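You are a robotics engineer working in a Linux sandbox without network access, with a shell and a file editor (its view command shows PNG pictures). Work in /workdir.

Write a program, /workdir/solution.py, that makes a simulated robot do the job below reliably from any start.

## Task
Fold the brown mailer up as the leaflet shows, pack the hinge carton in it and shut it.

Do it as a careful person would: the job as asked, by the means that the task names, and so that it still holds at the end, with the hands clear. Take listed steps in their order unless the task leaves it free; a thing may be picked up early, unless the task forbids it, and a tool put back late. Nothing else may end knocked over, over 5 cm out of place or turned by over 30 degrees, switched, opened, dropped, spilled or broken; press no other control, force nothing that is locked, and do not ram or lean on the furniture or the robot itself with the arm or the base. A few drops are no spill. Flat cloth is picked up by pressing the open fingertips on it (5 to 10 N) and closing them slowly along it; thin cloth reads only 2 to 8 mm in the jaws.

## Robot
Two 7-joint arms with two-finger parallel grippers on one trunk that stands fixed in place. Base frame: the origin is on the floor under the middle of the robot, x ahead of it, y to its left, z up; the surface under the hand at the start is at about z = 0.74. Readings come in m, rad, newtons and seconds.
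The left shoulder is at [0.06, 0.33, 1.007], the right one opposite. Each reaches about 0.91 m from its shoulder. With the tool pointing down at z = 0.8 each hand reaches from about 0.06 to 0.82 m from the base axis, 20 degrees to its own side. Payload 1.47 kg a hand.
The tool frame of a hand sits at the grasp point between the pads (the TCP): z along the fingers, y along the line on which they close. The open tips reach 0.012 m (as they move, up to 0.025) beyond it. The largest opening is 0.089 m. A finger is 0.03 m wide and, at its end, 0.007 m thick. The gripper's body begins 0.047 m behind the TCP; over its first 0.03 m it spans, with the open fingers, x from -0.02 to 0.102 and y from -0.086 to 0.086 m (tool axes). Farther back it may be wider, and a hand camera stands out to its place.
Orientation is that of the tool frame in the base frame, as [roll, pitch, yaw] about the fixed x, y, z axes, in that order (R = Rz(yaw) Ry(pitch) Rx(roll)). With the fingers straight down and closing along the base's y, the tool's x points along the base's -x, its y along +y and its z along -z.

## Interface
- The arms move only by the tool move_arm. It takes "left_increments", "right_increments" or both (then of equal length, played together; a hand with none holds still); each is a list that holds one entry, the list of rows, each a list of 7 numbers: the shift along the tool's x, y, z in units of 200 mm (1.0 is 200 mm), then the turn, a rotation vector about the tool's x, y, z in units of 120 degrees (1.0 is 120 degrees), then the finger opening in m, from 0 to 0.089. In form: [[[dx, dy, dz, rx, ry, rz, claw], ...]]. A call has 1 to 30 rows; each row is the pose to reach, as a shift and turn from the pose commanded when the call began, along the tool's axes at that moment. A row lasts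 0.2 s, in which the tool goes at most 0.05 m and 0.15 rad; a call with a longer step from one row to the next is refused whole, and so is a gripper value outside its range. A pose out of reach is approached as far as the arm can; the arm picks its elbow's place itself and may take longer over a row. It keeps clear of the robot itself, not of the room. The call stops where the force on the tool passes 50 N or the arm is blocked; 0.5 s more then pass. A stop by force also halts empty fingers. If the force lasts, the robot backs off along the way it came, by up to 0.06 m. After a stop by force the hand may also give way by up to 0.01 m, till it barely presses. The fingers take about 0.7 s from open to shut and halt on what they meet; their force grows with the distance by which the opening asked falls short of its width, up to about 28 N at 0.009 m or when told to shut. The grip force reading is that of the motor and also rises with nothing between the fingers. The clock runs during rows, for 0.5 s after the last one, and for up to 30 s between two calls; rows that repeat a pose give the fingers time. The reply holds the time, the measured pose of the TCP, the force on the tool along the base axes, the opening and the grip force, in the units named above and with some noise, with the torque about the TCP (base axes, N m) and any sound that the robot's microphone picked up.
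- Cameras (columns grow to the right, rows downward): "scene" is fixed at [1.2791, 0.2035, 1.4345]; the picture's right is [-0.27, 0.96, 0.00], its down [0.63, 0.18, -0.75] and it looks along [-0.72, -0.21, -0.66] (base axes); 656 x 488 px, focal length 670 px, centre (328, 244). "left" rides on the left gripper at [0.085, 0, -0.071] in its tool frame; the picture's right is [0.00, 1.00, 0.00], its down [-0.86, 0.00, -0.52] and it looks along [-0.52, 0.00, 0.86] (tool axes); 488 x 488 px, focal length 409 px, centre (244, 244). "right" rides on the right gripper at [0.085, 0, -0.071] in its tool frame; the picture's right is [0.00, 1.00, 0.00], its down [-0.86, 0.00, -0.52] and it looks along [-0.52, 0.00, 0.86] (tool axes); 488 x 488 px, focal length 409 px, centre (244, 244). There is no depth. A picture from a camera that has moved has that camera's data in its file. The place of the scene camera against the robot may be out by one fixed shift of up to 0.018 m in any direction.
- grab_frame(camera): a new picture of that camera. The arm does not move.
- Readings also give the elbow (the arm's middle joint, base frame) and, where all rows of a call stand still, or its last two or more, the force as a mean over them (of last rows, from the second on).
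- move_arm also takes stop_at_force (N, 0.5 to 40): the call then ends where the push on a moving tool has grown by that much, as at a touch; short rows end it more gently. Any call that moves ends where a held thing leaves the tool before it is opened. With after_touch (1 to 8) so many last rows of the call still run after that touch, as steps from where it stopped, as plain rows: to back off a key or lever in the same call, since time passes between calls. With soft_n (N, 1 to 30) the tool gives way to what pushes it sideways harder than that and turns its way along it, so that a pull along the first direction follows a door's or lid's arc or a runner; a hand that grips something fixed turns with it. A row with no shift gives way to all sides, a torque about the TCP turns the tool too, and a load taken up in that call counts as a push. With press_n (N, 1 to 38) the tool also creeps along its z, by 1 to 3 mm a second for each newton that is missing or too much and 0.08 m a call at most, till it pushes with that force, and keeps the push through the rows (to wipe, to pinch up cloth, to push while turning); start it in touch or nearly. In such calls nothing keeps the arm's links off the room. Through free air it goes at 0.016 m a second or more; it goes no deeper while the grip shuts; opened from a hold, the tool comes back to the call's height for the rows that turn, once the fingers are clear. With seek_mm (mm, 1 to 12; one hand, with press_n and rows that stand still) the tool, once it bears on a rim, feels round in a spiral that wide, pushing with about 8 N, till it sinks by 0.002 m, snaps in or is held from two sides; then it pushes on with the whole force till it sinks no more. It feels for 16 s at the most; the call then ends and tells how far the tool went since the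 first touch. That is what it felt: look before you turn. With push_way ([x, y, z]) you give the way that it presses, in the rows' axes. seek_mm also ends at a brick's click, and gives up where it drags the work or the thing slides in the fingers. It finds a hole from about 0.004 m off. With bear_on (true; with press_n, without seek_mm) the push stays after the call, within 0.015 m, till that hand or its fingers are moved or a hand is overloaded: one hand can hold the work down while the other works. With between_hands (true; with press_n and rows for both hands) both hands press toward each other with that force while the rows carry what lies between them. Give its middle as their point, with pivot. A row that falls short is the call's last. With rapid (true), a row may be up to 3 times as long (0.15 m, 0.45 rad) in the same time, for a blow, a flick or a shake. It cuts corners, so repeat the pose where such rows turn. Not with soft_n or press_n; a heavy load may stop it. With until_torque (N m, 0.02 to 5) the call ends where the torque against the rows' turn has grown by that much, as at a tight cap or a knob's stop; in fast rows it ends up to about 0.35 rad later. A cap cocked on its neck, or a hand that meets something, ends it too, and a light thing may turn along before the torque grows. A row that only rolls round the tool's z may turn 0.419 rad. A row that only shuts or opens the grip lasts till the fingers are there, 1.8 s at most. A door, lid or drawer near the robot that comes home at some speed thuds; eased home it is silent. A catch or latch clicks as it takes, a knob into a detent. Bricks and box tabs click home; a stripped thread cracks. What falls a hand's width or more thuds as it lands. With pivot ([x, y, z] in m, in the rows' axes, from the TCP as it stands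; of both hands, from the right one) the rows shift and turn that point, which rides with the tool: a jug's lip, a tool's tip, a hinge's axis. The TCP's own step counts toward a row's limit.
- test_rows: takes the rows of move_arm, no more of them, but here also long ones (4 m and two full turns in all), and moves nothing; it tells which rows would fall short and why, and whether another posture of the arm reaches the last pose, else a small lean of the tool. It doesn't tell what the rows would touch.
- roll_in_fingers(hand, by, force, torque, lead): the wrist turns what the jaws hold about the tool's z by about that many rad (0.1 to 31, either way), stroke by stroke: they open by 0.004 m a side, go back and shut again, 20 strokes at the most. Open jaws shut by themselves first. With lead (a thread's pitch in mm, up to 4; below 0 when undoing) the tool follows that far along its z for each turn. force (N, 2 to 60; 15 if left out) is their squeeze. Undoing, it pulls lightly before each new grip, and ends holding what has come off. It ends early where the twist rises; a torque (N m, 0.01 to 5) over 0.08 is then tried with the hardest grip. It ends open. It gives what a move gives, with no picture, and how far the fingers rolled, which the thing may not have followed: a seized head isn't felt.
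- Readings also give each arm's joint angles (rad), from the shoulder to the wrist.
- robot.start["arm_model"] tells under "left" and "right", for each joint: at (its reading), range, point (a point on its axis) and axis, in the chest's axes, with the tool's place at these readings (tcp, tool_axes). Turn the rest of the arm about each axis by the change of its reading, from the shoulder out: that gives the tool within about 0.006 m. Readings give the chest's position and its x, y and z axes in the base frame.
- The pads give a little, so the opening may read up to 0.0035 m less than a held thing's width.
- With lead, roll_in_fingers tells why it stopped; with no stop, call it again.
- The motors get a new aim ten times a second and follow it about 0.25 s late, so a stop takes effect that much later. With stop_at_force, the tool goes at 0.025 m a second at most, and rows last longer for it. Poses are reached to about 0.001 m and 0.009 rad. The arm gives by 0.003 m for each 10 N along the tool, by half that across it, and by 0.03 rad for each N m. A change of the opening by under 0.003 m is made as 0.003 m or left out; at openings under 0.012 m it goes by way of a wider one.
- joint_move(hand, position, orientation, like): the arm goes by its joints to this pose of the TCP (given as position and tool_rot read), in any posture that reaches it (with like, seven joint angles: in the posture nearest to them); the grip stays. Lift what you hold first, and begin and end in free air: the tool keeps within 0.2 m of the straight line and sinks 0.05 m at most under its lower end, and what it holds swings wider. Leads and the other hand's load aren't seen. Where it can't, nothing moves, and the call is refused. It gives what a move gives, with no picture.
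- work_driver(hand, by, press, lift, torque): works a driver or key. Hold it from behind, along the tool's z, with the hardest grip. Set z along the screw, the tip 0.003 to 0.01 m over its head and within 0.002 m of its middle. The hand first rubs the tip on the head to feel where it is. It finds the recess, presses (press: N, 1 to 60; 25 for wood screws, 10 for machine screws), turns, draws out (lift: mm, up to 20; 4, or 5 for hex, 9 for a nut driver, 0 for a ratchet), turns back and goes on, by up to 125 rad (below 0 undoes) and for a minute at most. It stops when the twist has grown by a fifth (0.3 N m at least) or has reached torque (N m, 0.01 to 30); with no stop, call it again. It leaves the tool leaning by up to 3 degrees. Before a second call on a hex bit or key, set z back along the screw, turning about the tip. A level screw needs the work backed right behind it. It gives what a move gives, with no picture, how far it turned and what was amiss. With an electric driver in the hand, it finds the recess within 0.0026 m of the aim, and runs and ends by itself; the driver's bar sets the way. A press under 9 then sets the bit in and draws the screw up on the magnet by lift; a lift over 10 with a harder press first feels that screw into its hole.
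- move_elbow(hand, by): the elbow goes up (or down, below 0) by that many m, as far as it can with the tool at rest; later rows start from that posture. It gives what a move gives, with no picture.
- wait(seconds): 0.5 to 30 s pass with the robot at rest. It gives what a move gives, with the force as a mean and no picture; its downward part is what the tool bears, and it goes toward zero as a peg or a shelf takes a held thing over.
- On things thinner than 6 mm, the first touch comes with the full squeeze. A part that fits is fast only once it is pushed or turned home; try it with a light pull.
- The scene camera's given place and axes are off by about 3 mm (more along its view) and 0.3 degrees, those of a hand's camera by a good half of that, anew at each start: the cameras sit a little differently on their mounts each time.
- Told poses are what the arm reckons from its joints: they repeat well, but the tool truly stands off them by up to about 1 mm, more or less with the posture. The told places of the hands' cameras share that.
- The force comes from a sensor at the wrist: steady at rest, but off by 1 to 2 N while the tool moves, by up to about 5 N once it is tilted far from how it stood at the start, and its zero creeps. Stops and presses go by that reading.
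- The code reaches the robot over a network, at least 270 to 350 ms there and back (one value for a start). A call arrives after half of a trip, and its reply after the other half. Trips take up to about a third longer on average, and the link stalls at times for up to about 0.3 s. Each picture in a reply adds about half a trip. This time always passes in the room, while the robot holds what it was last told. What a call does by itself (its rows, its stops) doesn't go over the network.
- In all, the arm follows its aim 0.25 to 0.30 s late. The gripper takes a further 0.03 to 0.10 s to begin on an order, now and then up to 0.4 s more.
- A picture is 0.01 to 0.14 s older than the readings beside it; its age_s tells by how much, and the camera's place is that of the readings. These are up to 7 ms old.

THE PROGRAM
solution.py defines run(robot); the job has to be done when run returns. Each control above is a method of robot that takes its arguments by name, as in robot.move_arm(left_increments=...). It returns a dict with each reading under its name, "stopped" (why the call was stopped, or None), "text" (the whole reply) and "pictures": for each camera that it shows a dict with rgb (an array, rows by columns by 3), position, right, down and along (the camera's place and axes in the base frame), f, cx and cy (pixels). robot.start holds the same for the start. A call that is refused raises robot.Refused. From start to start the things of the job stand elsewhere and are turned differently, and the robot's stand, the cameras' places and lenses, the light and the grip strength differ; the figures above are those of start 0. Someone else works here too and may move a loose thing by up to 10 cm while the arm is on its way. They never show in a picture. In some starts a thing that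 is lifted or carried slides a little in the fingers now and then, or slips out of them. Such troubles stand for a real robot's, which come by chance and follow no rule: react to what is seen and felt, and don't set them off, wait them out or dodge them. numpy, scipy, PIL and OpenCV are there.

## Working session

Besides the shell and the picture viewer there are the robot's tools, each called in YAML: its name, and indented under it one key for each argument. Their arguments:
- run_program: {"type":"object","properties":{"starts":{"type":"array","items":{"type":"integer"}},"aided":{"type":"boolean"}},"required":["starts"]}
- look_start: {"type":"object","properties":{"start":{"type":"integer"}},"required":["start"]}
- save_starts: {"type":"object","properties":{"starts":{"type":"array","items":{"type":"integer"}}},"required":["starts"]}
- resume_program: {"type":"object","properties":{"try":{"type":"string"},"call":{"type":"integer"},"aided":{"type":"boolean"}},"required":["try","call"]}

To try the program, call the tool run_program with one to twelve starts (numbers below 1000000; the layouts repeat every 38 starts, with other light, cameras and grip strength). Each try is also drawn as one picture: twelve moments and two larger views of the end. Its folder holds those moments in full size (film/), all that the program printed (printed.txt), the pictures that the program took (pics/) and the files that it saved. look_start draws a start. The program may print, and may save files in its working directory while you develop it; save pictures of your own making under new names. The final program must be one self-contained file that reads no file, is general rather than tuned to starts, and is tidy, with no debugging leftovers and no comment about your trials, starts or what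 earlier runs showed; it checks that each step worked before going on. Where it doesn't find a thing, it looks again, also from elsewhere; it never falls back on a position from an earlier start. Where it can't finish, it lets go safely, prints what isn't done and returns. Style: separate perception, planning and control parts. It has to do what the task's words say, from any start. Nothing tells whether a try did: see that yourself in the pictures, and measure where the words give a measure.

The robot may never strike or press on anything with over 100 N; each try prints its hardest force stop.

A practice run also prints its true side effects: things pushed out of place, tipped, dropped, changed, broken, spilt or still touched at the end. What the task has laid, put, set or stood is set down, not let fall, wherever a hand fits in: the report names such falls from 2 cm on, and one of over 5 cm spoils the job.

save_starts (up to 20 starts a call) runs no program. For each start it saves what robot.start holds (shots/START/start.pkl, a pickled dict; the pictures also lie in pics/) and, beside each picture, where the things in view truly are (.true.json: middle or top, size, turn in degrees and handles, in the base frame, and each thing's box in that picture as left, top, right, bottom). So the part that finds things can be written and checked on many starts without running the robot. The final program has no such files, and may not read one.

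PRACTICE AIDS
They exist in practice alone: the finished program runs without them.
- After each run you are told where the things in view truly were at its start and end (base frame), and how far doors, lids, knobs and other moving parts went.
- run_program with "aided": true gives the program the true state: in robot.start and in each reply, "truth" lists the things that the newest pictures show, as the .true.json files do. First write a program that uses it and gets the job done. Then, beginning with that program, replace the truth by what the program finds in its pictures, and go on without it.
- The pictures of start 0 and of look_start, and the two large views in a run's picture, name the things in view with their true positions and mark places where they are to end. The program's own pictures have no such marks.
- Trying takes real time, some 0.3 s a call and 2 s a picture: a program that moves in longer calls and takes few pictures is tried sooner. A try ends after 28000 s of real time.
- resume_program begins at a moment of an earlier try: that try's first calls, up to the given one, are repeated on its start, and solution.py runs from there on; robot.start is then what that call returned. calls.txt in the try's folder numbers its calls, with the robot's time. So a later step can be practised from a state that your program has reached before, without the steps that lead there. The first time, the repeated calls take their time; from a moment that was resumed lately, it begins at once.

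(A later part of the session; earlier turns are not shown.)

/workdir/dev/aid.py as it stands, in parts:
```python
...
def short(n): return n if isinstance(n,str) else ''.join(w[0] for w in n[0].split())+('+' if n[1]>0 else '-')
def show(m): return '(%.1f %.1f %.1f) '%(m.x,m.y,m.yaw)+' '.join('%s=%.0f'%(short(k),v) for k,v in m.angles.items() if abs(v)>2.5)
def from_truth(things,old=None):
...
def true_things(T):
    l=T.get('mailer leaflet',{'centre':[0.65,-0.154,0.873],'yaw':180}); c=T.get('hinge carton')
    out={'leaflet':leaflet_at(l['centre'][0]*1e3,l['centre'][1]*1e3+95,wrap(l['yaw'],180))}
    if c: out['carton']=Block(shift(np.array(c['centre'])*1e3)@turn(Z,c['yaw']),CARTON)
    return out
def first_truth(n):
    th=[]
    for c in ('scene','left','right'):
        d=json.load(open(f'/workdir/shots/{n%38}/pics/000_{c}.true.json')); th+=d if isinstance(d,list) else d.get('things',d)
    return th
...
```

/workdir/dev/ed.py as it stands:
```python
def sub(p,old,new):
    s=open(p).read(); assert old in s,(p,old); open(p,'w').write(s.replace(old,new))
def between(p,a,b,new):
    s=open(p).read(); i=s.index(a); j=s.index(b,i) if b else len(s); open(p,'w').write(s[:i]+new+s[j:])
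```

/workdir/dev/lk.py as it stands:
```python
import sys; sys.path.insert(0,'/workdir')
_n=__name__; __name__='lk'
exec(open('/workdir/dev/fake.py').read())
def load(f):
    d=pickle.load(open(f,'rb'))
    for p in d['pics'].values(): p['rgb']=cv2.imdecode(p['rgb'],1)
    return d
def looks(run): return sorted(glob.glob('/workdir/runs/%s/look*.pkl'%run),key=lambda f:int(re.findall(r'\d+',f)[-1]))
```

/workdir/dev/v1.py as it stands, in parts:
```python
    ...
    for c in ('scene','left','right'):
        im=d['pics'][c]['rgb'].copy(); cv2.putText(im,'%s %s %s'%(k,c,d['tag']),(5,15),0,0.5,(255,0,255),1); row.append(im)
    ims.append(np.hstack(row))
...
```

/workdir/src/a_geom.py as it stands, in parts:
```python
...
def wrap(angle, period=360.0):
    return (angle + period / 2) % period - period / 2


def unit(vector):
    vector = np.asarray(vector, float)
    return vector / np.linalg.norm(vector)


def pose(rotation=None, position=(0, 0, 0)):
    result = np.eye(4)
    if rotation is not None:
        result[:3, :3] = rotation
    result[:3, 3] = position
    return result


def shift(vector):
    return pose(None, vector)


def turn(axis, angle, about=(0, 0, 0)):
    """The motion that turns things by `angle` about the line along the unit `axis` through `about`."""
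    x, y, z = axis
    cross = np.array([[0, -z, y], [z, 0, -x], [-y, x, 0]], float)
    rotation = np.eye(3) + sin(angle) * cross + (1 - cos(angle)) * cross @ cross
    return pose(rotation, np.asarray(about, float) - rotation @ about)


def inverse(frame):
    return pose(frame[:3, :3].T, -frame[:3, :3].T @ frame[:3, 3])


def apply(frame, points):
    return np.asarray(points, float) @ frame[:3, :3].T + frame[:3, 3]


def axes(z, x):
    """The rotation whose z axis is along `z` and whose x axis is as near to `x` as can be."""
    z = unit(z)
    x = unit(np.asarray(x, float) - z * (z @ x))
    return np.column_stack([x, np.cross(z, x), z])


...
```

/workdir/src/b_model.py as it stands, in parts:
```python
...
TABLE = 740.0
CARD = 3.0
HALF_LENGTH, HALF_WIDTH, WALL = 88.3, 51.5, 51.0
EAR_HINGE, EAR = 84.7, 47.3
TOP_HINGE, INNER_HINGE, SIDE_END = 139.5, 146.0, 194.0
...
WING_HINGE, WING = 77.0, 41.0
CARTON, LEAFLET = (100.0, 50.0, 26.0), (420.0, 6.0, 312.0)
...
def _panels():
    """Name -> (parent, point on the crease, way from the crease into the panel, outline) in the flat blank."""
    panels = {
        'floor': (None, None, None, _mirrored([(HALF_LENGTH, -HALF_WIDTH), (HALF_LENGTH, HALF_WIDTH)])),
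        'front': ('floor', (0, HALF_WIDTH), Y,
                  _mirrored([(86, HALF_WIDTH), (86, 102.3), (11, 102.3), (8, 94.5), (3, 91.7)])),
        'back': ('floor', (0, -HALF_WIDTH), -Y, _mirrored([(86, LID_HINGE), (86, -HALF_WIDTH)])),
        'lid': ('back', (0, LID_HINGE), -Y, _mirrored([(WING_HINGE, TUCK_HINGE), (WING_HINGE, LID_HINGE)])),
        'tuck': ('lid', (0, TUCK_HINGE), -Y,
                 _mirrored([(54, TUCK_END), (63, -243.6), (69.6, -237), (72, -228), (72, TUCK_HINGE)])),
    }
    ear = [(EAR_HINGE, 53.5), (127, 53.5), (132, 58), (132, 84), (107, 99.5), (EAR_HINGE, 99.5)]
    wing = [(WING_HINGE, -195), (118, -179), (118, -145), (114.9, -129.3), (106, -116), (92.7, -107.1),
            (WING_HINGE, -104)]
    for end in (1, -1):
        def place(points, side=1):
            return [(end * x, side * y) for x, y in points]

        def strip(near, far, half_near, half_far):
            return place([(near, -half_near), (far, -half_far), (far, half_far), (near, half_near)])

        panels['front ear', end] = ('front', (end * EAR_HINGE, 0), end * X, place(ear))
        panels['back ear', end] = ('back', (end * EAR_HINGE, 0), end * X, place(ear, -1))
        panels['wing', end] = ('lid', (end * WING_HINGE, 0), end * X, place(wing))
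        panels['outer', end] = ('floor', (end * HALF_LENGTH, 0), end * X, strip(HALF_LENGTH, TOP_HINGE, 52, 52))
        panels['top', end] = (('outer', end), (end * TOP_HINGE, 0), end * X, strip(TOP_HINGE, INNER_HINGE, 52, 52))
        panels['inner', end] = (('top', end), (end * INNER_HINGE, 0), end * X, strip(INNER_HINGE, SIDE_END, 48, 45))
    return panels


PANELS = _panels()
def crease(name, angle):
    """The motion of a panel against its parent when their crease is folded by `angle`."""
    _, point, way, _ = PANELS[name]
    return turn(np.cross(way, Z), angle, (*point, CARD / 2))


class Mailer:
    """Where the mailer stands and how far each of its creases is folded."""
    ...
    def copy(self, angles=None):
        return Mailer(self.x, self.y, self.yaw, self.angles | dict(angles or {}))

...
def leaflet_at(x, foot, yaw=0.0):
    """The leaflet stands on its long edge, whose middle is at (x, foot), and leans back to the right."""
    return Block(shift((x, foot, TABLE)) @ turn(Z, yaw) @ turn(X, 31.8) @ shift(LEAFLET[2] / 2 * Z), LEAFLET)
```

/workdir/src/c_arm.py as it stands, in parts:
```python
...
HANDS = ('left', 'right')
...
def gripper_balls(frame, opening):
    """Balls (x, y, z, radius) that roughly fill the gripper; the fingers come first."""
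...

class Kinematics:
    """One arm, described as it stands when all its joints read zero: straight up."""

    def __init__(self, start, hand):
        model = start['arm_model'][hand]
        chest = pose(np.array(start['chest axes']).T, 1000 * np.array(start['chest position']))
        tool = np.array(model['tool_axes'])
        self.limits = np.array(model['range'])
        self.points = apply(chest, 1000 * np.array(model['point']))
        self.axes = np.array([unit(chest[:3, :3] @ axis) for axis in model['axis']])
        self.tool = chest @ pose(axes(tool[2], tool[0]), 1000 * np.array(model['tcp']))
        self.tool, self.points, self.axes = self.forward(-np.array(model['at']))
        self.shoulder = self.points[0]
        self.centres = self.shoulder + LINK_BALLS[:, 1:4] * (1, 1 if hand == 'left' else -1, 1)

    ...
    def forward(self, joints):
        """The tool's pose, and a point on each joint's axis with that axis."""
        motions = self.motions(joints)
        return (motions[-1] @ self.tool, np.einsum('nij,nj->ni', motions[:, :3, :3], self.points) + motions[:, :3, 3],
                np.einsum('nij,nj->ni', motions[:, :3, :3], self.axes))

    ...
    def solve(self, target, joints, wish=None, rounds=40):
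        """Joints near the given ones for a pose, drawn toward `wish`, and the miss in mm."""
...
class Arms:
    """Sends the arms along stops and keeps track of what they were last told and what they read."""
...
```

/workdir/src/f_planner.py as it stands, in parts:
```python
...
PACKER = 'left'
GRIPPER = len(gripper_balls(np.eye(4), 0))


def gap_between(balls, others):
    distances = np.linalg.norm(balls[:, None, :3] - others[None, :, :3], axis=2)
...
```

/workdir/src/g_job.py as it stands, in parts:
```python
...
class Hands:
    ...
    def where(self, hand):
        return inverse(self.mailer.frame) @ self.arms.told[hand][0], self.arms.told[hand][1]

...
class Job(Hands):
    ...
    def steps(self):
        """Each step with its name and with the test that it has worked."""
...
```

View /workdir/pics/m.png

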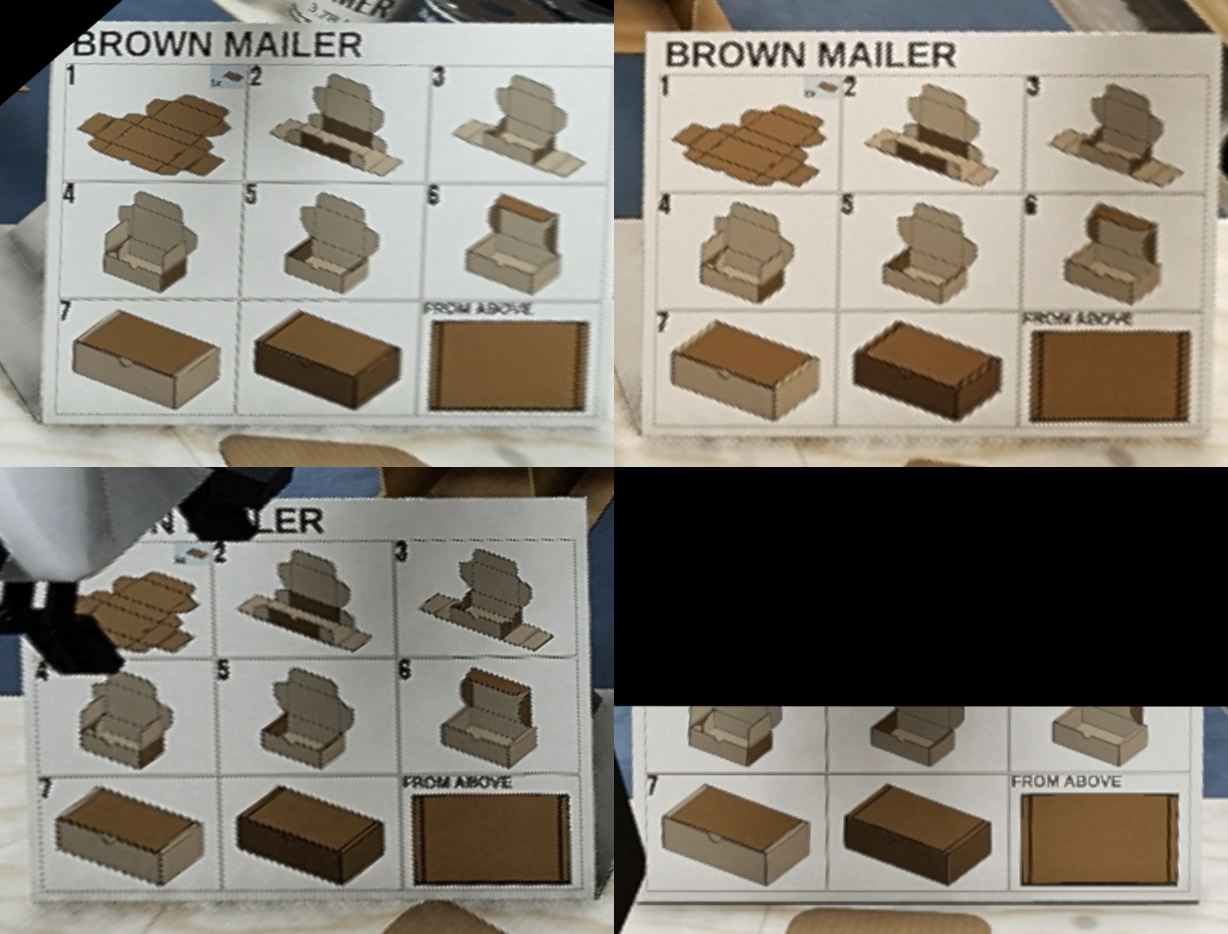

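```bash
cd /workdir && cat > src/d_sight.py <<'EOF'


# ----------------------------------------------------------------------------------------------
# Perception, first part: fitting figures of flat faces to the edges in pictures.
# The state of a figure is its x, y and yaw on the table, followed by the angles of its creases.
# ----------------------------------------------------------------------------------------------

def ramp(value, low, high):
    return np.clip((np.nan_to_num(value) - low) / (high - low), 0, 1)


class View:
    """A picture with the place of its camera. What the arms hide is NaN."""

    def __init__(self, name, picture, arms):
        self.name, self.focal = name, picture['f']
        self.centre = np.array([picture['cx'], picture['cy']]) - 0.5
        self.told = pose(axes(picture['along'], picture['right']), 1000 * np.array(picture['position']))
        self.colour = cv2.GaussianBlur(np.asarray(picture['rgb'], np.float32), (0, 0), 0.8)
        red, green, blue = np.log(self.colour + 10).transpose(2, 0, 1)
        hidden = np.where(self.hidden(arms), np.float32('nan'), np.float32(0))
        self.tints = {'brown': red - blue + hidden, 'green': np.minimum(green - red, 2.5 * (green - blue)) / 2 + hidden}

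    def hidden(self, arms):
        rows, columns = np.indices(self.colour.shape[:2], np.float32)
        rays = np.dstack([columns - self.centre[0], rows - self.centre[1], np.full_like(rows, self.focal)])
        rays /= np.linalg.norm(rays, axis=2, keepdims=True)
        mask = np.zeros(rows.shape, bool)
        for hand in HANDS:
            balls = arms.body(hand)[GRIPPER if hand == self.name else 0:]
            for centre, radius in zip(apply(inverse(self.told), balls[:, :3]), balls[:, 3] + 8):
                if centre @ centre > radius ** 2:
                    mask |= rays @ centre.astype(np.float32) > np.sqrt(centre @ centre - radius ** 2)
        if self.name in HANDS:
            fingers = (rows > 0.56 * len(rows)) & (self.colour[..., 0] < np.minimum(75, 1.3 * self.colour[..., 2] + 8))
            mask |= cv2.dilate(fingers.astype(np.uint8), np.ones((9, 9))) > 0
        return mask

    def frame(self, errors):
        """The camera's pose, with the shift and the turn by which it is off on its mount."""
        error = errors[self.name]
        return self.told @ pose(Rotation.from_rotvec(error[3:], degrees=True).as_matrix(), error[:3])

    def sample(self, image, points):
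        """What an image of this view holds at a table of points in the camera's frame."""
        pixels = (self.centre + self.focal * points[..., :2] / np.maximum(points[..., 2:], 1e-3)).astype(np.float32)
        return cv2.remap(image, np.clip(pixels, -9, 9999), None, cv2.INTER_LINEAR, borderValue=[np.nan] * 4)


class Figure:
    """Flat faces of one tint. `frames` gives their poses for a state; `screens` are more faces that hide them."""

    SPACING = 5.0

    def __init__(self, tint, outlines, frames, thickness=0.0, screens=()):
        self.tint, self.frames, self.thickness = tint, frames, thickness
        self.screens = [frame for frame, _ in screens]
        hulls = [cv2.convexHull(np.float32(outline))[:, 0] for outline in [*outlines, *(one for _, one in screens)]]
        self.hulls = np.array([np.pad(hull, ((0, 12 - len(hull)), (0, 0)), 'edge') for hull in hulls])
        rim = []
        for face, outline in enumerate(np.array(outline, float) for outline in outlines):
            sense = np.sign(cv2.contourArea(np.float32(outline), True))
            for first, last in zip(outline, np.roll(outline, -1, axis=0)):
                along, count = unit(last - first), round(np.linalg.norm(last - first) / self.SPACING)
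                rim += [(face, *(first + (k + 0.5) / count * (last - first)), sense * along[1], -sense * along[0])
                        for k in range(count)]
        rim = np.array(rim)
        self.face, self.spots, self.outward = rim[:, 0].astype(int), rim[:, 1:3], rim[:, 3:]

    def points(self, frames, inset=0.0):
        """Points along the rims of the faces."""
        spots = self.spots - inset * self.outward
        return np.einsum('nij,nj->ni', frames[self.face, :3, :2], spots) + frames[self.face, :3, 3]

    def hits(self, frames, points):
        """The nearest face on the ray through each point (camera's frame), or -1, and how far behind it that lies."""
        corners = np.einsum('fij,fkj->fki', frames[:, :3, :2], self.hulls) + frames[:, None, :3, 3]
        height = np.einsum('fi,fi->f', frames[:, :3, 2], frames[:, :3, 3])
        sides = np.cross(corners, np.roll(corners, -1, axis=1)) * np.sign(height)[:, None, None]
        inside = (sides @ points.T >= 0).all(axis=1)
        share = np.where(inside, height[:, None] / (frames[:, :3, 2] @ points.T + 1e-9), np.inf)
        return (np.where(inside.any(axis=0), share.argmin(axis=0), -1),
                (share.min(axis=0) - 1) * np.linalg.norm(points, axis=1))


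class Edges:
    """The points of a figure's rims that a camera should see as edges, and what its picture shows across them."""

    def __init__(self, figure, state, view, errors, reach, faces=None):
        self.view, self.camera = view, inverse(view.frame(errors))
        own = figure.frames(state)
        frames = self.camera @ np.array([*own, *figure.screens])
        points, normals = figure.points(frames), frames[figure.face, :3, 2]
        outward = np.einsum('nij,nj->ni', frames[figure.face, :3, :2], figure.outward)
        across = np.cross(points, np.cross(normals, outward))
        across *= (np.sign((across * outward).sum(axis=1)) / np.linalg.norm(across, axis=1))[:, None]
        index = np.flatnonzero((points[:, 2] > 60) & (abs(points[:, :2]) < points[:, 2:] * view.centre / view.focal).all(axis=1)
                               & (True if faces is None else np.isin(figure.face, faces)))
        inner = figure.hits(frames, points[index] - 2.5 * across[index])[0]
        outer, behind = figure.hits(frames, points[index] + 3.5 * across[index])
        flush = (abs((frames[outer, :3, 2] * normals[index]).sum(axis=1)) > 0.9) & (behind < 6)
        bare = (outer < 0) | (outer >= len(own))
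        seen = (inner == figure.face[index]) & (behind > -1) & (bare | ~flush)
        self.index, self.bare = index[seen], bare[seen]
        self.across = across[self.index]
        bulge = abs((self.across * normals[self.index]).sum(axis=1)) * figure.thickness / 2
        self.points = points[self.index] + bulge[:, None] * self.across
        self.pitch = np.maximum(0.5, 0.6 * self.points[:, 2] / view.focal)
        self.offset = self.support = self.contrast = np.zeros(len(self.index))
        self.known = np.zeros(len(self.index), bool)
        if len(self.index):
            self.measure(figure.tint, reach)

    def measure(self, tint, reach):
        """Finds the likeliest edge within reach of each point: a step in colour with the tint on its inner side."""
        taps = int(reach / self.pitch.min()) + 9
        offsets = self.pitch[:, None] * np.arange(-taps, taps + 1)
        line = self.points[:, None] + offsets[..., None] * self.across[:, None]
        colour, tints = self.view.sample(self.view.colour, line), self.view.sample(self.view.tints[tint], line)

        def at(values, tap):
            return values[:, 8 + tap:values.shape[1] - 8 + tap]

        inner = np.max([at(tints, tap) for tap in (-3, -5, -8)], axis=0)
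        outer = np.maximum(at(tints, 3), at(tints, 5))
        steps_ = np.nan_to_num([np.linalg.norm(at(colour, tap + 1) - at(colour, tap - 1), axis=2) for tap in (-1, 0, 1)])
        light = np.log(colour.sum(axis=2) + 30)
        shade = np.maximum(abs(at(light, 2) - at(light, -1)), abs(at(light, 1) - at(light, -2)))
        tinted = ramp(inner, 0.15, 0.3)
        contrast = tinted * ramp(inner - outer, 0.06, 0.2) * ramp(steps_[1], 4, 14)
        near = ramp(reach + self.pitch[:, None] - abs(at(offsets, 0)), 0, 1)
        merit = contrast * np.sqrt(steps_[1]) * near * (1 - 0.4 * abs(at(offsets, 0)) / reach) * (steps_[1] >= steps_.max(axis=0))
        found = np.arange(len(merit)), merit.argmax(axis=1)
        before, peak, after = (one[found] for one in steps_)
        self.offset = at(offsets, 0)[found] + self.pitch * np.clip((after - before) / (4 * peak - 2 * before - 2 * after + 1e-3), -0.5, 0.5)
        self.contrast = np.where(merit[found] > 0, contrast[found], 0)
        self.support = (near * np.maximum(contrast, tinted * ramp(shade, 0.06, 0.2))).max(axis=1)
        self.known = np.isfinite((inner + outer)[:, taps - 8])


def fit(figure, state, spread, views, errors, doubts, reaches):
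    """Draws a figure's outline onto that in the views.

    `spread` and `doubts` are how far its state and the errors of the cameras may be off.
    Gives the state, the errors, and how far its place may be off after that.
    """
    names, size = list(errors), len(state)
    prior = np.concatenate([state, *errors.values()])
    stiffness = np.concatenate([spread, *(doubts[name] for name in names)]) ** -2.0
    values = prior.copy()

    def unpacked():
        return values[:size], dict(zip(names, values[size:].reshape(-1, 6)))

    for reach in reaches:
        state, errors = unpacked()
        points = figure.points(figure.frames(state))
        motions = np.array([figure.points(figure.frames(state + 0.1 * one)) - points for one in np.eye(size)]) / 0.1
        rows, offsets, weights = [], [], []
        for view in views:
            edges = Edges(figure, state, view, errors, reach)
            row, first = np.zeros((len(edges.index), len(values))), size + 6 * names.index(view.name)
            row[:, :size] = np.einsum('sni,ni->ns', motions[:, edges.index], edges.across @ edges.camera[:3, :3])
            row[:, first:first + 6] = -np.hstack([edges.across, np.radians(np.cross(edges.points, edges.across))])
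            rows.append(row)
            offsets.append(edges.offset)
            weights.append(0.25 * edges.contrast * edges.bare / (0.1 + edges.pitch) ** 2)
        rows, offsets, weights = map(np.concatenate, (rows, offsets, weights))
        change = np.zeros(len(values))
        for scale in np.maximum(0.8, reach * np.array([0.5, 0.35, 0.25, 0.2])):
            trusted = rows.T * weights / (1 + ((offsets - rows @ change) / scale) ** 2) ** 2
            normal = trusted @ rows + np.diag(stiffness)
            change = np.linalg.solve(normal, trusted @ offsets + stiffness * (prior - values))
        values += change
    return *unpacked(), np.linalg.norm(np.sqrt(np.diag(np.linalg.inv(normal))[:3]) * (1, 1, 2))


def agreement(figure, state, views, errors):
    """The length of the figure's outline that the views show where it should be, and its share of that in sight."""
    found = np.concatenate([edges.contrast[edges.bare & edges.known]
                            for edges in (Edges(figure, state, view, errors, 2.0) for view in views)])
    return found.sum() * Figure.SPACING, found.sum() / (len(found) + 1)


def search(figure, state, views, errors, span, turns, count=4):
    """The likeliest states within `span` and `turns` of this one, by where the tint stands out from its surroundings."""
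    cell, layer = 4.0, 12.0
    local = figure.points(figure.frames(np.array([0, 0, 0, *state[3:]])), 5.0)[::3]
    levels = np.round((local[:, 2] - TABLE) / layer).astype(int)
    half = np.ceil(np.array(span) / cell).astype(int)
    margin = int(np.linalg.norm(local[:, :2], axis=1).max() / cell) + 2
    xs, ys = (state[k] + cell * np.arange(-half[k] - margin, half[k] + margin + 1) for k in (0, 1))
    layers = dict.fromkeys(levels, 0)
    for view, level in itertools.product(views, layers):
        grid = np.dstack(np.broadcast_arrays(xs[:, None], ys, local[levels == level, 2].mean()))
        tint = view.sample(view.tints[figure.tint], apply(inverse(view.frame(errors)), grid))
        known, tint = np.isfinite(tint).astype(np.float32), ramp(tint, 0.1, 0.55).astype(np.float32)
        fine, broad = (cv2.GaussianBlur(tint, (0, 0), size) / (cv2.GaussianBlur(known, (0, 0), size) + 1e-3) for size in (0.8, 4))
        layers[level] = layers[level] + known * (fine - broad)
    yaws = state[2] + steps(-turns, turns, 3)
    scores = np.zeros((len(yaws), *(2 * half + 1)))
    for score, yaw in zip(scores, yaws):
        for level, (i, j) in zip(levels, np.round(apply(turn(Z, yaw), local)[:, :2] / cell).astype(int) + margin):
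            score += layers[level][i:i + score.shape[0], j:j + score.shape[1]]
    for _ in range(count):
        k, i, j = np.unravel_index(scores.argmax(), scores.shape)
        yield np.array([xs[i + margin], ys[j + margin], yaws[k], *state[3:]])
        scores[abs(wrap(yaws - yaws[k])) < 14, max(0, i - 5):i + 6, max(0, j - 5):j + 6] = -np.inf


NAMES = list(PANELS)


def mailer_state(mailer):
    return np.array([mailer.x, mailer.y, mailer.yaw, *(mailer.angles[name] for name in NAMES[1:])])


def state_mailer(state):
    return Mailer(state[0], state[1], wrap(state[2]), dict(zip(NAMES[1:], state[3:])))


def mailer_faces(state):
    """The pose of each panel's middle plane."""
    mailer = state_mailer(state)
    frames = {'floor': mailer.frame}
    for name in NAMES[1:]:
        frames[name] = frames[PANELS[name][0]] @ crease(name, mailer.angles[name])
    return np.array(list(frames.values())) @ shift(CARD / 2 * Z)


def rectangle(left, right, low, high):
    return [(left, low), (right, low), (right, high), (left, high)]


def leaflet_face(leaflet):
    return leaflet.frame @ pose(axes(Y, -X), -LEAFLET[2] / 2 * Z)


def mailer_figure(leaflet=None):
    sheet = [(leaflet_face(leaflet), rectangle(-LEAFLET[0] / 2, LEAFLET[0] / 2, 0, LEAFLET[2]))] if leaflet else []
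    return Figure('brown', [PANELS[name][3] for name in NAMES], mailer_faces, CARD, sheet)


def leaflet_figure():
    """The three brown drawings in the leaflet's bottom row."""
    box = np.array([(-194, 67.5), (-156.5, 91.5), (-83, 64.5), (-83.7, 42), (-116, 16.5), (-191, 45.7)])
    return Figure('brown', [box, box + (136.5, 0), rectangle(75, 193, 16.5, 85.5)],
                  lambda state: np.array([leaflet_face(leaflet_at(*state))] * 3))
EOF
python - <<'EOF'
import sys; sys.path.insert(0,'/workdir/dev')
from ed import *
sub('/workdir/src/f_planner.py',"GRIPPER = len(gripper_balls(np.eye(4), 0))\n","")
sub('/workdir/src/c_arm.py',"class Kinematics:","GRIPPER = len(gripper_balls(np.eye(4), 0))\n\n\nclass Kinematics:")
EOF
cat >> dev/lk.py <<'EOF'
class Rec:
    def __init__(s,d): s.d=d
    def body(s,h): return s.d['bodies'][h]
def views_of(d,cams=('scene','left','right')): return [View(c,d['pics'][c],Rec(d)) for c in cams]
E0={c:np.zeros(6) for c in ('scene','left','right')}
def draw(fig,state,view,errors,reach=2.0,zoom=1):
    im=view.colour.astype(np.uint8).copy(); im[np.isnan(view.tints['brown'])]//=2; im[np.isnan(view.tints['brown']),2]+=60
    im=cv2.resize(im,None,fx=zoom,fy=zoom,interpolation=cv2.INTER_CUBIC)
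    e=Edges(fig,state,view,errors,reach)
    for p,b,k,c,s in zip(e.points,e.bare,e.known,e.contrast,e.support):
        px=(view.centre+view.focal*p[:2]/p[2]+.5)*zoom-.5
        col=(128,128,128) if not k else ((0,255,0) if c>.5 else (255,255,0) if s>.5 else (255,0,0)) if b else ((0,255,255) if s>.5 else (255,0,255))
        cv2.circle(im,tuple((px*16).round().astype(int)),20,col,-1,cv2.LINE_AA,4)
    return im
def save(rows,scale=1):
    from PIL import Image
    rows=[np.hstack(r) for r in rows]; w=max(r.shape[1] for r in rows)
    im=np.vstack([np.pad(r,((0,0),(0,w-r.shape[1]),(0,0))) for r in rows]); Image.fromarray(im).resize((int(im.shape[1]*scale),int(im.shape[0]*scale)),Image.LANCZOS).save('/workdir/pics/m.png')
EOF
cat > /tmp/a.py <<'EOF'
exec(open('/workdir/dev/lk.py').read())
fig=mailer_figure(); rows=[]
D={'scene':np.array([10,10,10,.3,.3,.3]),'left':np.array([2,2,2,.2,.2,.2]),'right':np.array([2,2,2,.2,.2,.2])}
for k in (2,8,15):
    d=load('/workdir/runs/045_start0/look%02d.pkl'%k); e=Mailer(*d['expected']); m=from_truth(d['truth'],e)
    t=time.time(); V=views_of(d); t1=time.time()
    st,er,sd=fit(fig,mailer_state(e),np.r_[10,10,5,[3]*16],V,E0,D,(20,12,8,4,3,2)); t2=time.time()
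    print(k,show(m),'\n  ',show(state_mailer(st)),er,sd,agreement(fig,st,V,er),t1-t,t2-t1)
    rows.append([draw(fig,st,v,er) for v in V])
save(rows,.9)
EOF
OMP_NUM_THREADS=1 python /tmp/a.py
```

```text
2 (588.0 47.0 -5.0) front=72 
   (588.5 47.8 -4.8) front=72 {'scene': array([ 2.6, 11.8,  4.2, -0. ,  0. , -0.2]), 'left': array([-0. , -0.2,  3.7, -0. , -0.1,  0.1]), 'right': array([ 0.2,  1.1,  2.1, -0.1,  0. , -0. ])} 2.286146161792263 (np.float32(3346.5752), np.float32(0.8876858)) 0.07065558433532715 0.12217545509338379
8 (479.0 81.0 -105.0) front=90 back=51 be+=87 
   (480.2 78.9 -105.2) front=90 back=50 be+=89 {'scene': array([ 0.2,  9.5,  2.8, -0.1,  0. , -0. ]), 'left': array([-0. , -1. ,  1. ,  0. ,  0.1, -0. ]), 'right': array([ 0.1, -0.9,  1.5, -0. , -0. ,  0. ])} 2.5488850427950065 (np.float32(1644.0197), np.float32(0.7664427)) 0.06750345230102539 0.12228083610534668
15 (480.0 80.0 -105.0) front=88 back=88 fe+=90 be+=90 o+=90 t+=81 i+=100 fe-=86 be-=86 o-=45 i-=-7 
   (480.1 80.1 -105.2) front=89 back=87 fe+=89 be+=87 o+=90 t+=80 i+=100 fe-=88 be-=89 o-=45 i-=-8 {'scene': array([ 2.1,  9.4, -1.5, -0.1,  0. , -0. ]), 'left': array([-1.1,  0.2,  2. ,  0. , -0.1,  0. ]), 'right': array([-1.4, -0.6, -0. ,  0. , -0. , -0. ])} 2.3092066162627747 (np.float32(1557.7263), np.float32(0.86300623)) 0.06427693367004395 0.12461113929748535
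```

View /workdir/pics/m.png

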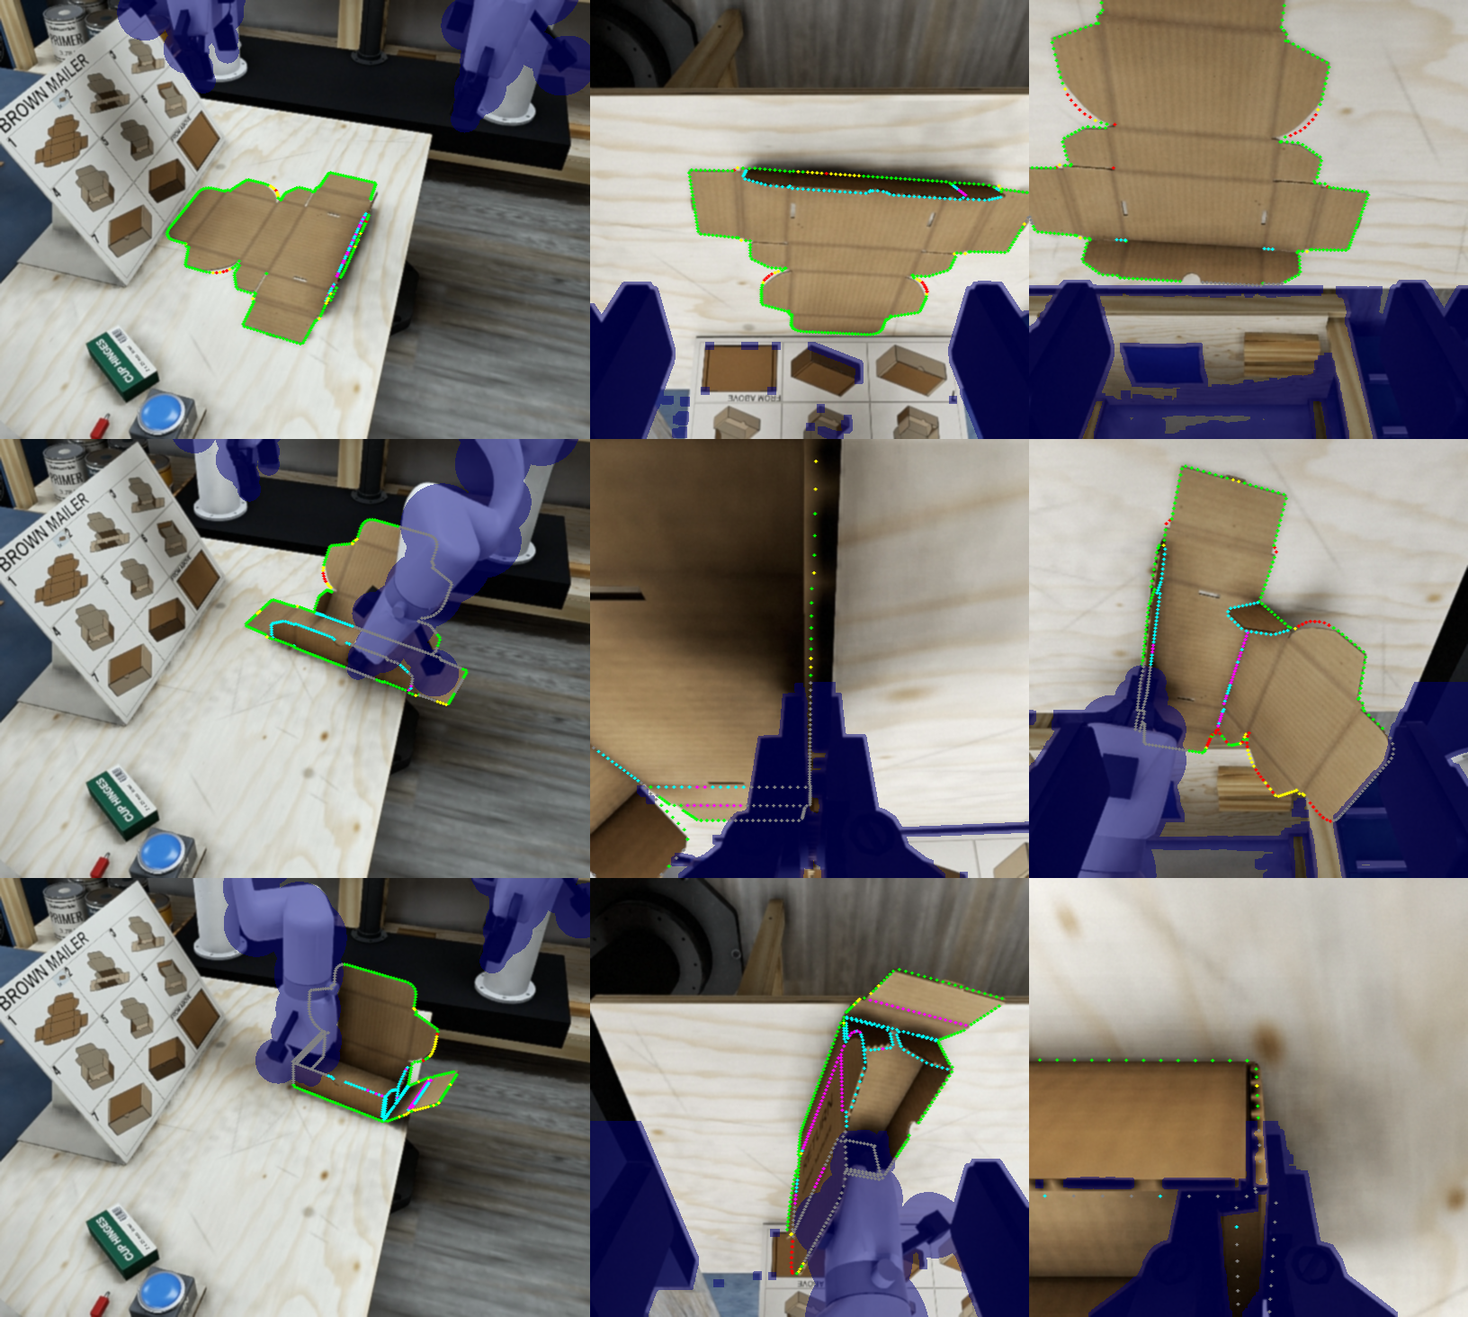

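```bash
cd /workdir && cat > /tmp/a.py <<'EOF'
exec(open('/workdir/dev/lk.py').read())
fig=mailer_figure(); acc={}
D={'scene':np.array([10,10,10,.3,.3,.3]),'left':np.array([2,2,1e-3,.2,.2,.2]),'right':np.array([2,2,1e-3,.2,.2,.2])}
items=[]
for n in range(38):
    s=pickle.load(open('shots/%d/start.pkl'%n,'rb')); a=Arms(type('R',(),{'start':s}))
    items.append(([View(c,s['pictures'][c],a) for c in HANDS],from_truth(first_truth(n))))
for f in glob.glob('runs/04[35]_*/look0[0-9].pkl'):
    d=load(f); m=from_truth(d['truth'])
    if 'bodies' in d and d['bodies']['left'].shape[0]==30 and m.x and abs(m.angles['back'])<2 and not d.get('held') and 'look00' not in f: items.append((views_of(d,HANDS),m))
print(len(items)); P=[]
for V,m in items:
    for v in V:
        st,er,sd=fit(fig,mailer_state(m),np.r_[2,2,.5,[1e-3]*16],[v],E0,D,(6,4,3,3))
        e=Edges(fig,st,v,er,6.0)
        if (e.contrast*e.bare).sum()<100: continue
        for i,o,c,b,ac in zip(e.index,e.offset,e.contrast,e.bare,e.across):
            if b and c>.7: acc.setdefault(i,[]).append(o)
last=None
for i in sorted(acc):
    key=(fig.face[i],tuple(fig.outward[i].round(2)))
    if len(acc[i])<4: continue
    if key!=last: print('\n',short(NAMES[key[0]]),fig.spots[i].round(),fig.outward[i].round(1),end=': '); last=key
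    print('%.1f'%np.median(acc[i]),end=' ')
EOF
python - <<'EOF'
import sys; sys.path.insert(0,'/workdir/dev')
from ed import *
sub('/workdir/src/d_sight.py',"""        flush = (abs((frames[outer, :3, 2] * normals[index]).sum(axis=1)) > 0.9) & (behind < 6)
""","""        flush = ((abs((frames[outer, :3, 2] * normals[index]).sum(axis=1)) > 0.9)
                 & (abs(((frames[outer, :3, 3] - points[index]) * frames[outer, :3, 2]).sum(axis=1)) < 4))
""")
EOF
OMP_NUM_THREADS=1 python /tmp/a.py | cut -c1-130
```

```text
90

 front [86. 54.] [ 1. -0.]: -0.3 1.3 0.3 
 front [ 84. 102.] [0. 1.]: -0.2 -0.1 -0.1 -0.1 -0.1 -0.1 -0.0 -0.0 -0.0 -0.0 -0.1 -0.0 -0.0 -0.0 -0.1 
 front [-10. 100.] [0.9 0.4]: -0.1 
 front [-14. 102.] [0. 1.]: 0.0 0.0 0.0 0.0 0.0 0.0 -0.0 -0.0 -0.0 -0.0 -0.0 -0.0 -0.0 -0.1 -0.3 
 front [-86. 100.] [-1. -0.]: -0.7 -0.5 
 front [-78.  52.] [ 0. -1.]: -0.6 0.0 3.6 3.3 -0.2 -0.0 0.0 0.1 0.1 -0.6 -0.4 1.8 2.8 -0.2 -0.2 -0.4 -0.1 -0.2 0.2 -0.1 0.2 -0.2 
 back [  86. -100.] [ 1. -0.]: 0.2 -0.4 
 back [-86. -54.] [-1. -0.]: 0.1 -0.0 
 lid [  77. -200.] [ 1. -0.]: 0.3 0.7 0.9 
 lid [ -77. -105.] [-1. -0.]: 2.1 3.4 1.1 0.1 
 lid [ -75. -202.] [ 0. -1.]: 0.1 2.9 -0.0 
 tuck [  56. -245.] [ 0.3 -1. ]: -0.5 -0.8 
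 tuck [  65. -242.] [ 0.7 -0.7]: -1.3 -1.0 
 tuck [  70. -235.] [ 1.  -0.3]: -0.8 -0.3 
 tuck [  72. -225.] [ 1. -0.]: -0.0 0.2 0.1 0.1 0.0 
 tuck [ -72. -205.] [-1. -0.]: -0.0 -0.0 0.0 0.0 -0.1 
 tuck [ -71. -230.] [-1.  -0.3]: -0.5 -1.0 
 tuck [ -68. -239.] [-0.7 -0.7]: -1.1 -1.3 
 tuck [ -61. -244.] [-0.3 -1. ]: -0.9 -0.5 
 tuck [ -52. -246.] [ 0. -1.]: -0.2 0.0 -0.0 0.0 0.0 0.0 0.0 0.0 0.0 -0.0 -0.0 0.0 0.0 -0.0 -0.0 0.0 0.0 -0.0 0.0 0.0 -0.0 -0.2 
 fe+ [93. 54.] [ 0. -1.]: 0.1 0.4 0.5 0.4 0.5 0.5 0.5 
 fe+ [130.  56.] [ 0.7 -0.7]: -0.4 
 fe+ [132.  61.] [ 1. -0.]: -0.1 -0.1 -0.0 -0.1 -0.1 
 fe+ [130.  85.] [0.5 0.8]: 0.2 0.0 -0.0 -0.2 -0.4 -0.5 
 fe+ [104. 100.] [0. 1.]: -0.5 -0.1 0.1 0.7 
 be+ [130. -56.] [0.7 0.7]: -0.4 
 be+ [132. -61.] [1. 0.]: -0.0 0.0 -0.1 -0.1 -0.1 
 be+ [130. -85.] [ 0.5 -0.8]: -0.1 -0.2 -0.3 -0.5 -0.6 -0.7 
 be+ [ 104. -100.] [-0. -1.]: -0.8 -0.5 -0.2 0.2 
 w+ [  79. -194.] [ 0.4 -0.9]: 0.0 0.0 0.2 0.3 0.5 0.6 0.7 0.8 0.9 
 w+ [ 118. -177.] [ 1. -0.]: 0.5 0.5 0.5 0.4 0.5 0.4 0.4 
 w+ [ 117. -142.] [1.  0.2]: -1.0 -2.2 -3.6 
 w+ [ 113. -127.] [0.8 0.6]: -4.4 -4.3 -4.6 
 w+ [ 104. -115.] [0.6 0.8]: -4.4 -3.4 -2.9 
 w+ [  90. -107.] [0.2 1. ]: -2.1 -0.8 
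 o+ [132. -52.] [ 0. -1.]: 0.3 0.3 
 o+ [137.  52.] [0. 1.]: 0.8 0.8 
 t+ [143. -52.] [ 0. -1.]: -3.4 
 t+ [146. -50.] [ 1. -0.]: -4.3 -4.2 
 t+ [143.  52.] [0. 1.]: -3.0 
 i+ [148. -48.] [ 0.1 -1. ]: -0.0 0.1 0.1 0.1 0.2 0.2 0.2 0.2 0.2 0.2 
 i+ [194. -42.] [ 1. -0.]: 0.3 0.3 0.2 0.3 0.3 0.2 0.2 2.2 2.5 2.6 2.2 0.2 0.2 0.1 0.2 0.2 0.2 0.2 
 i+ [192.  45.] [0.1 1. ]: 0.7 0.7 0.7 0.6 0.6 0.6 0.5 0.6 0.4 0.4 
 fe- [-87.  54.] [-0. -1.]: -0.3 0.1 0.4 0.3 0.5 0.2 0.3 0.1 
 fe- [-130.   56.] [-0.7 -0.7]: -0.2 
 fe- [-132.   61.] [-1.  0.]: -0.2 -0.1 -0.1 -0.1 -0.1 
 fe- [-130.   85.] [-0.5  0.8]: 0.2 0.1 -0.0 -0.1 -0.3 -0.4 
 fe- [-104.  100.] [-0.  1.]: -0.5 -0.2 0.2 0.7 
 be- [-130.  -56.] [-0.7  0.7]: -0.5 
 be- [-132.  -61.] [-1. -0.]: -0.3 -0.3 -0.2 -0.2 -0.2 
 be- [-130.  -85.] [-0.5 -0.8]: -0.1 -0.3 -0.4 -0.5 -0.7 -0.8 
 be- [-104. -100.] [ 0. -1.]: -0.7 -0.5 -0.2 0.2 
 w- [ -79. -194.] [-0.4 -0.9]: 0.0 0.1 0.3 0.4 0.5 0.6 0.7 0.8 0.9 
 w- [-118. -177.] [-1.  0.]: 0.3 0.3 0.3 0.4 0.3 0.3 0.2 
 w- [-117. -142.] [-1.   0.2]: -1.3 -2.8 -4.6 
 w- [-113. -127.] [-0.8  0.6]: -5.2 -5.1 -5.3 
 w- [-104. -115.] [-0.6  0.8]: -5.2 -4.0 -3.4 
 w- [ -90. -107.] [-0.2  1. ]: -2.5 -0.9 
 o- [-132.  -52.] [-0. -1.]: 0.5 0.4 
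 o- [-137.   52.] [-0.  1.]: 0.7 0.8 
 t- [-143.  -52.] [-0. -1.]: -3.4 
 t- [-146.  -50.] [-1.  0.]: -5.5 -5.7 
 t- [-143.   52.] [-0.  1.]: -3.1 
 i- [-148.  -48.] [-0.1 -1. ]: 0.1 0.2 0.2 0.3 0.3 0.2 0.2 0.3 0.3 0.2 
 i- [-194.  -42.] [-1.  0.]: 0.2 0.2 0.2 0.2 0.2 0.3 0.3 2.8 2.9 2.9 2.9 0.3 0.3 0.2 0.2 0.2 0.3 0.2 
 i- [-192.   45.] [-0.1  1. ]: 0.6 0.6 0.6 0.6 0.7 0.7 0.6 0.6 0.5 0.4 
```

```bash
cd /workdir && python - <<'EOF'
import sys; sys.path.insert(0,'/workdir/dev')
from ed import *
p='/workdir/src/b_model.py'
sub(p,"(63, -243.6), (69.6, -237)","(62.5, -242.7), (68.7, -236.5)")
between(p,"    ear = [","    for end in (1, -1):","""    ear = [(EAR_HINGE, 53.1), (126.5, 53.1), (132, 58.3), (132, 84.2), (106.6, 98.9), (EAR_HINGE, 100.5)]
    wing = [(WING_HINGE, -195), (118.4, -180), (118.4, -146), (110.7, -131), (102.6, -119.4), (91.6, -109.7),
            (WING_HINGE, -104)]
""")
sub(p,"strip(HALF_LENGTH, TOP_HINGE, 52, 52)","strip(HALF_LENGTH, TOP_HINGE, 52.5, 52.5)")
sub(p,"strip(TOP_HINGE, INNER_HINGE, 52, 52)","strip(TOP_HINGE, INNER_HINGE, 48.5, 48.5)")
sub(p,"strip(INNER_HINGE, SIDE_END, 48, 45)","strip(INNER_HINGE, SIDE_END, 48, 45.6)")
EOF
cat > /tmp/a.py <<'EOF'
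exec(open('/workdir/dev/lk.py').read())
rows=[]
for run in ('045_start0','045_start31','045_start33'):
    fs=[f for f in looks(run) if 'carton' in pickle.load(open(f,'rb'))]
    row=[]
    for f,c in ((fs[1],'right'),(fs[-2],'left'),(fs[-1],'left'),(fs[-1],'right')):
        d=load(f); im=d['pics'][c]['rgb'].copy(); T=from_truth(d['truth']).T; cv2.putText(im,'%s %s %s'%(f[-6:-4],c,T.get('hinge carton',{}).get('yaw')),(5,15),0,0.5,(255,0,255),1); row.append(im)
    rows.append(row)
save(rows,.75)
EOF
python /tmp/a.py
```

```text
(no output)
```

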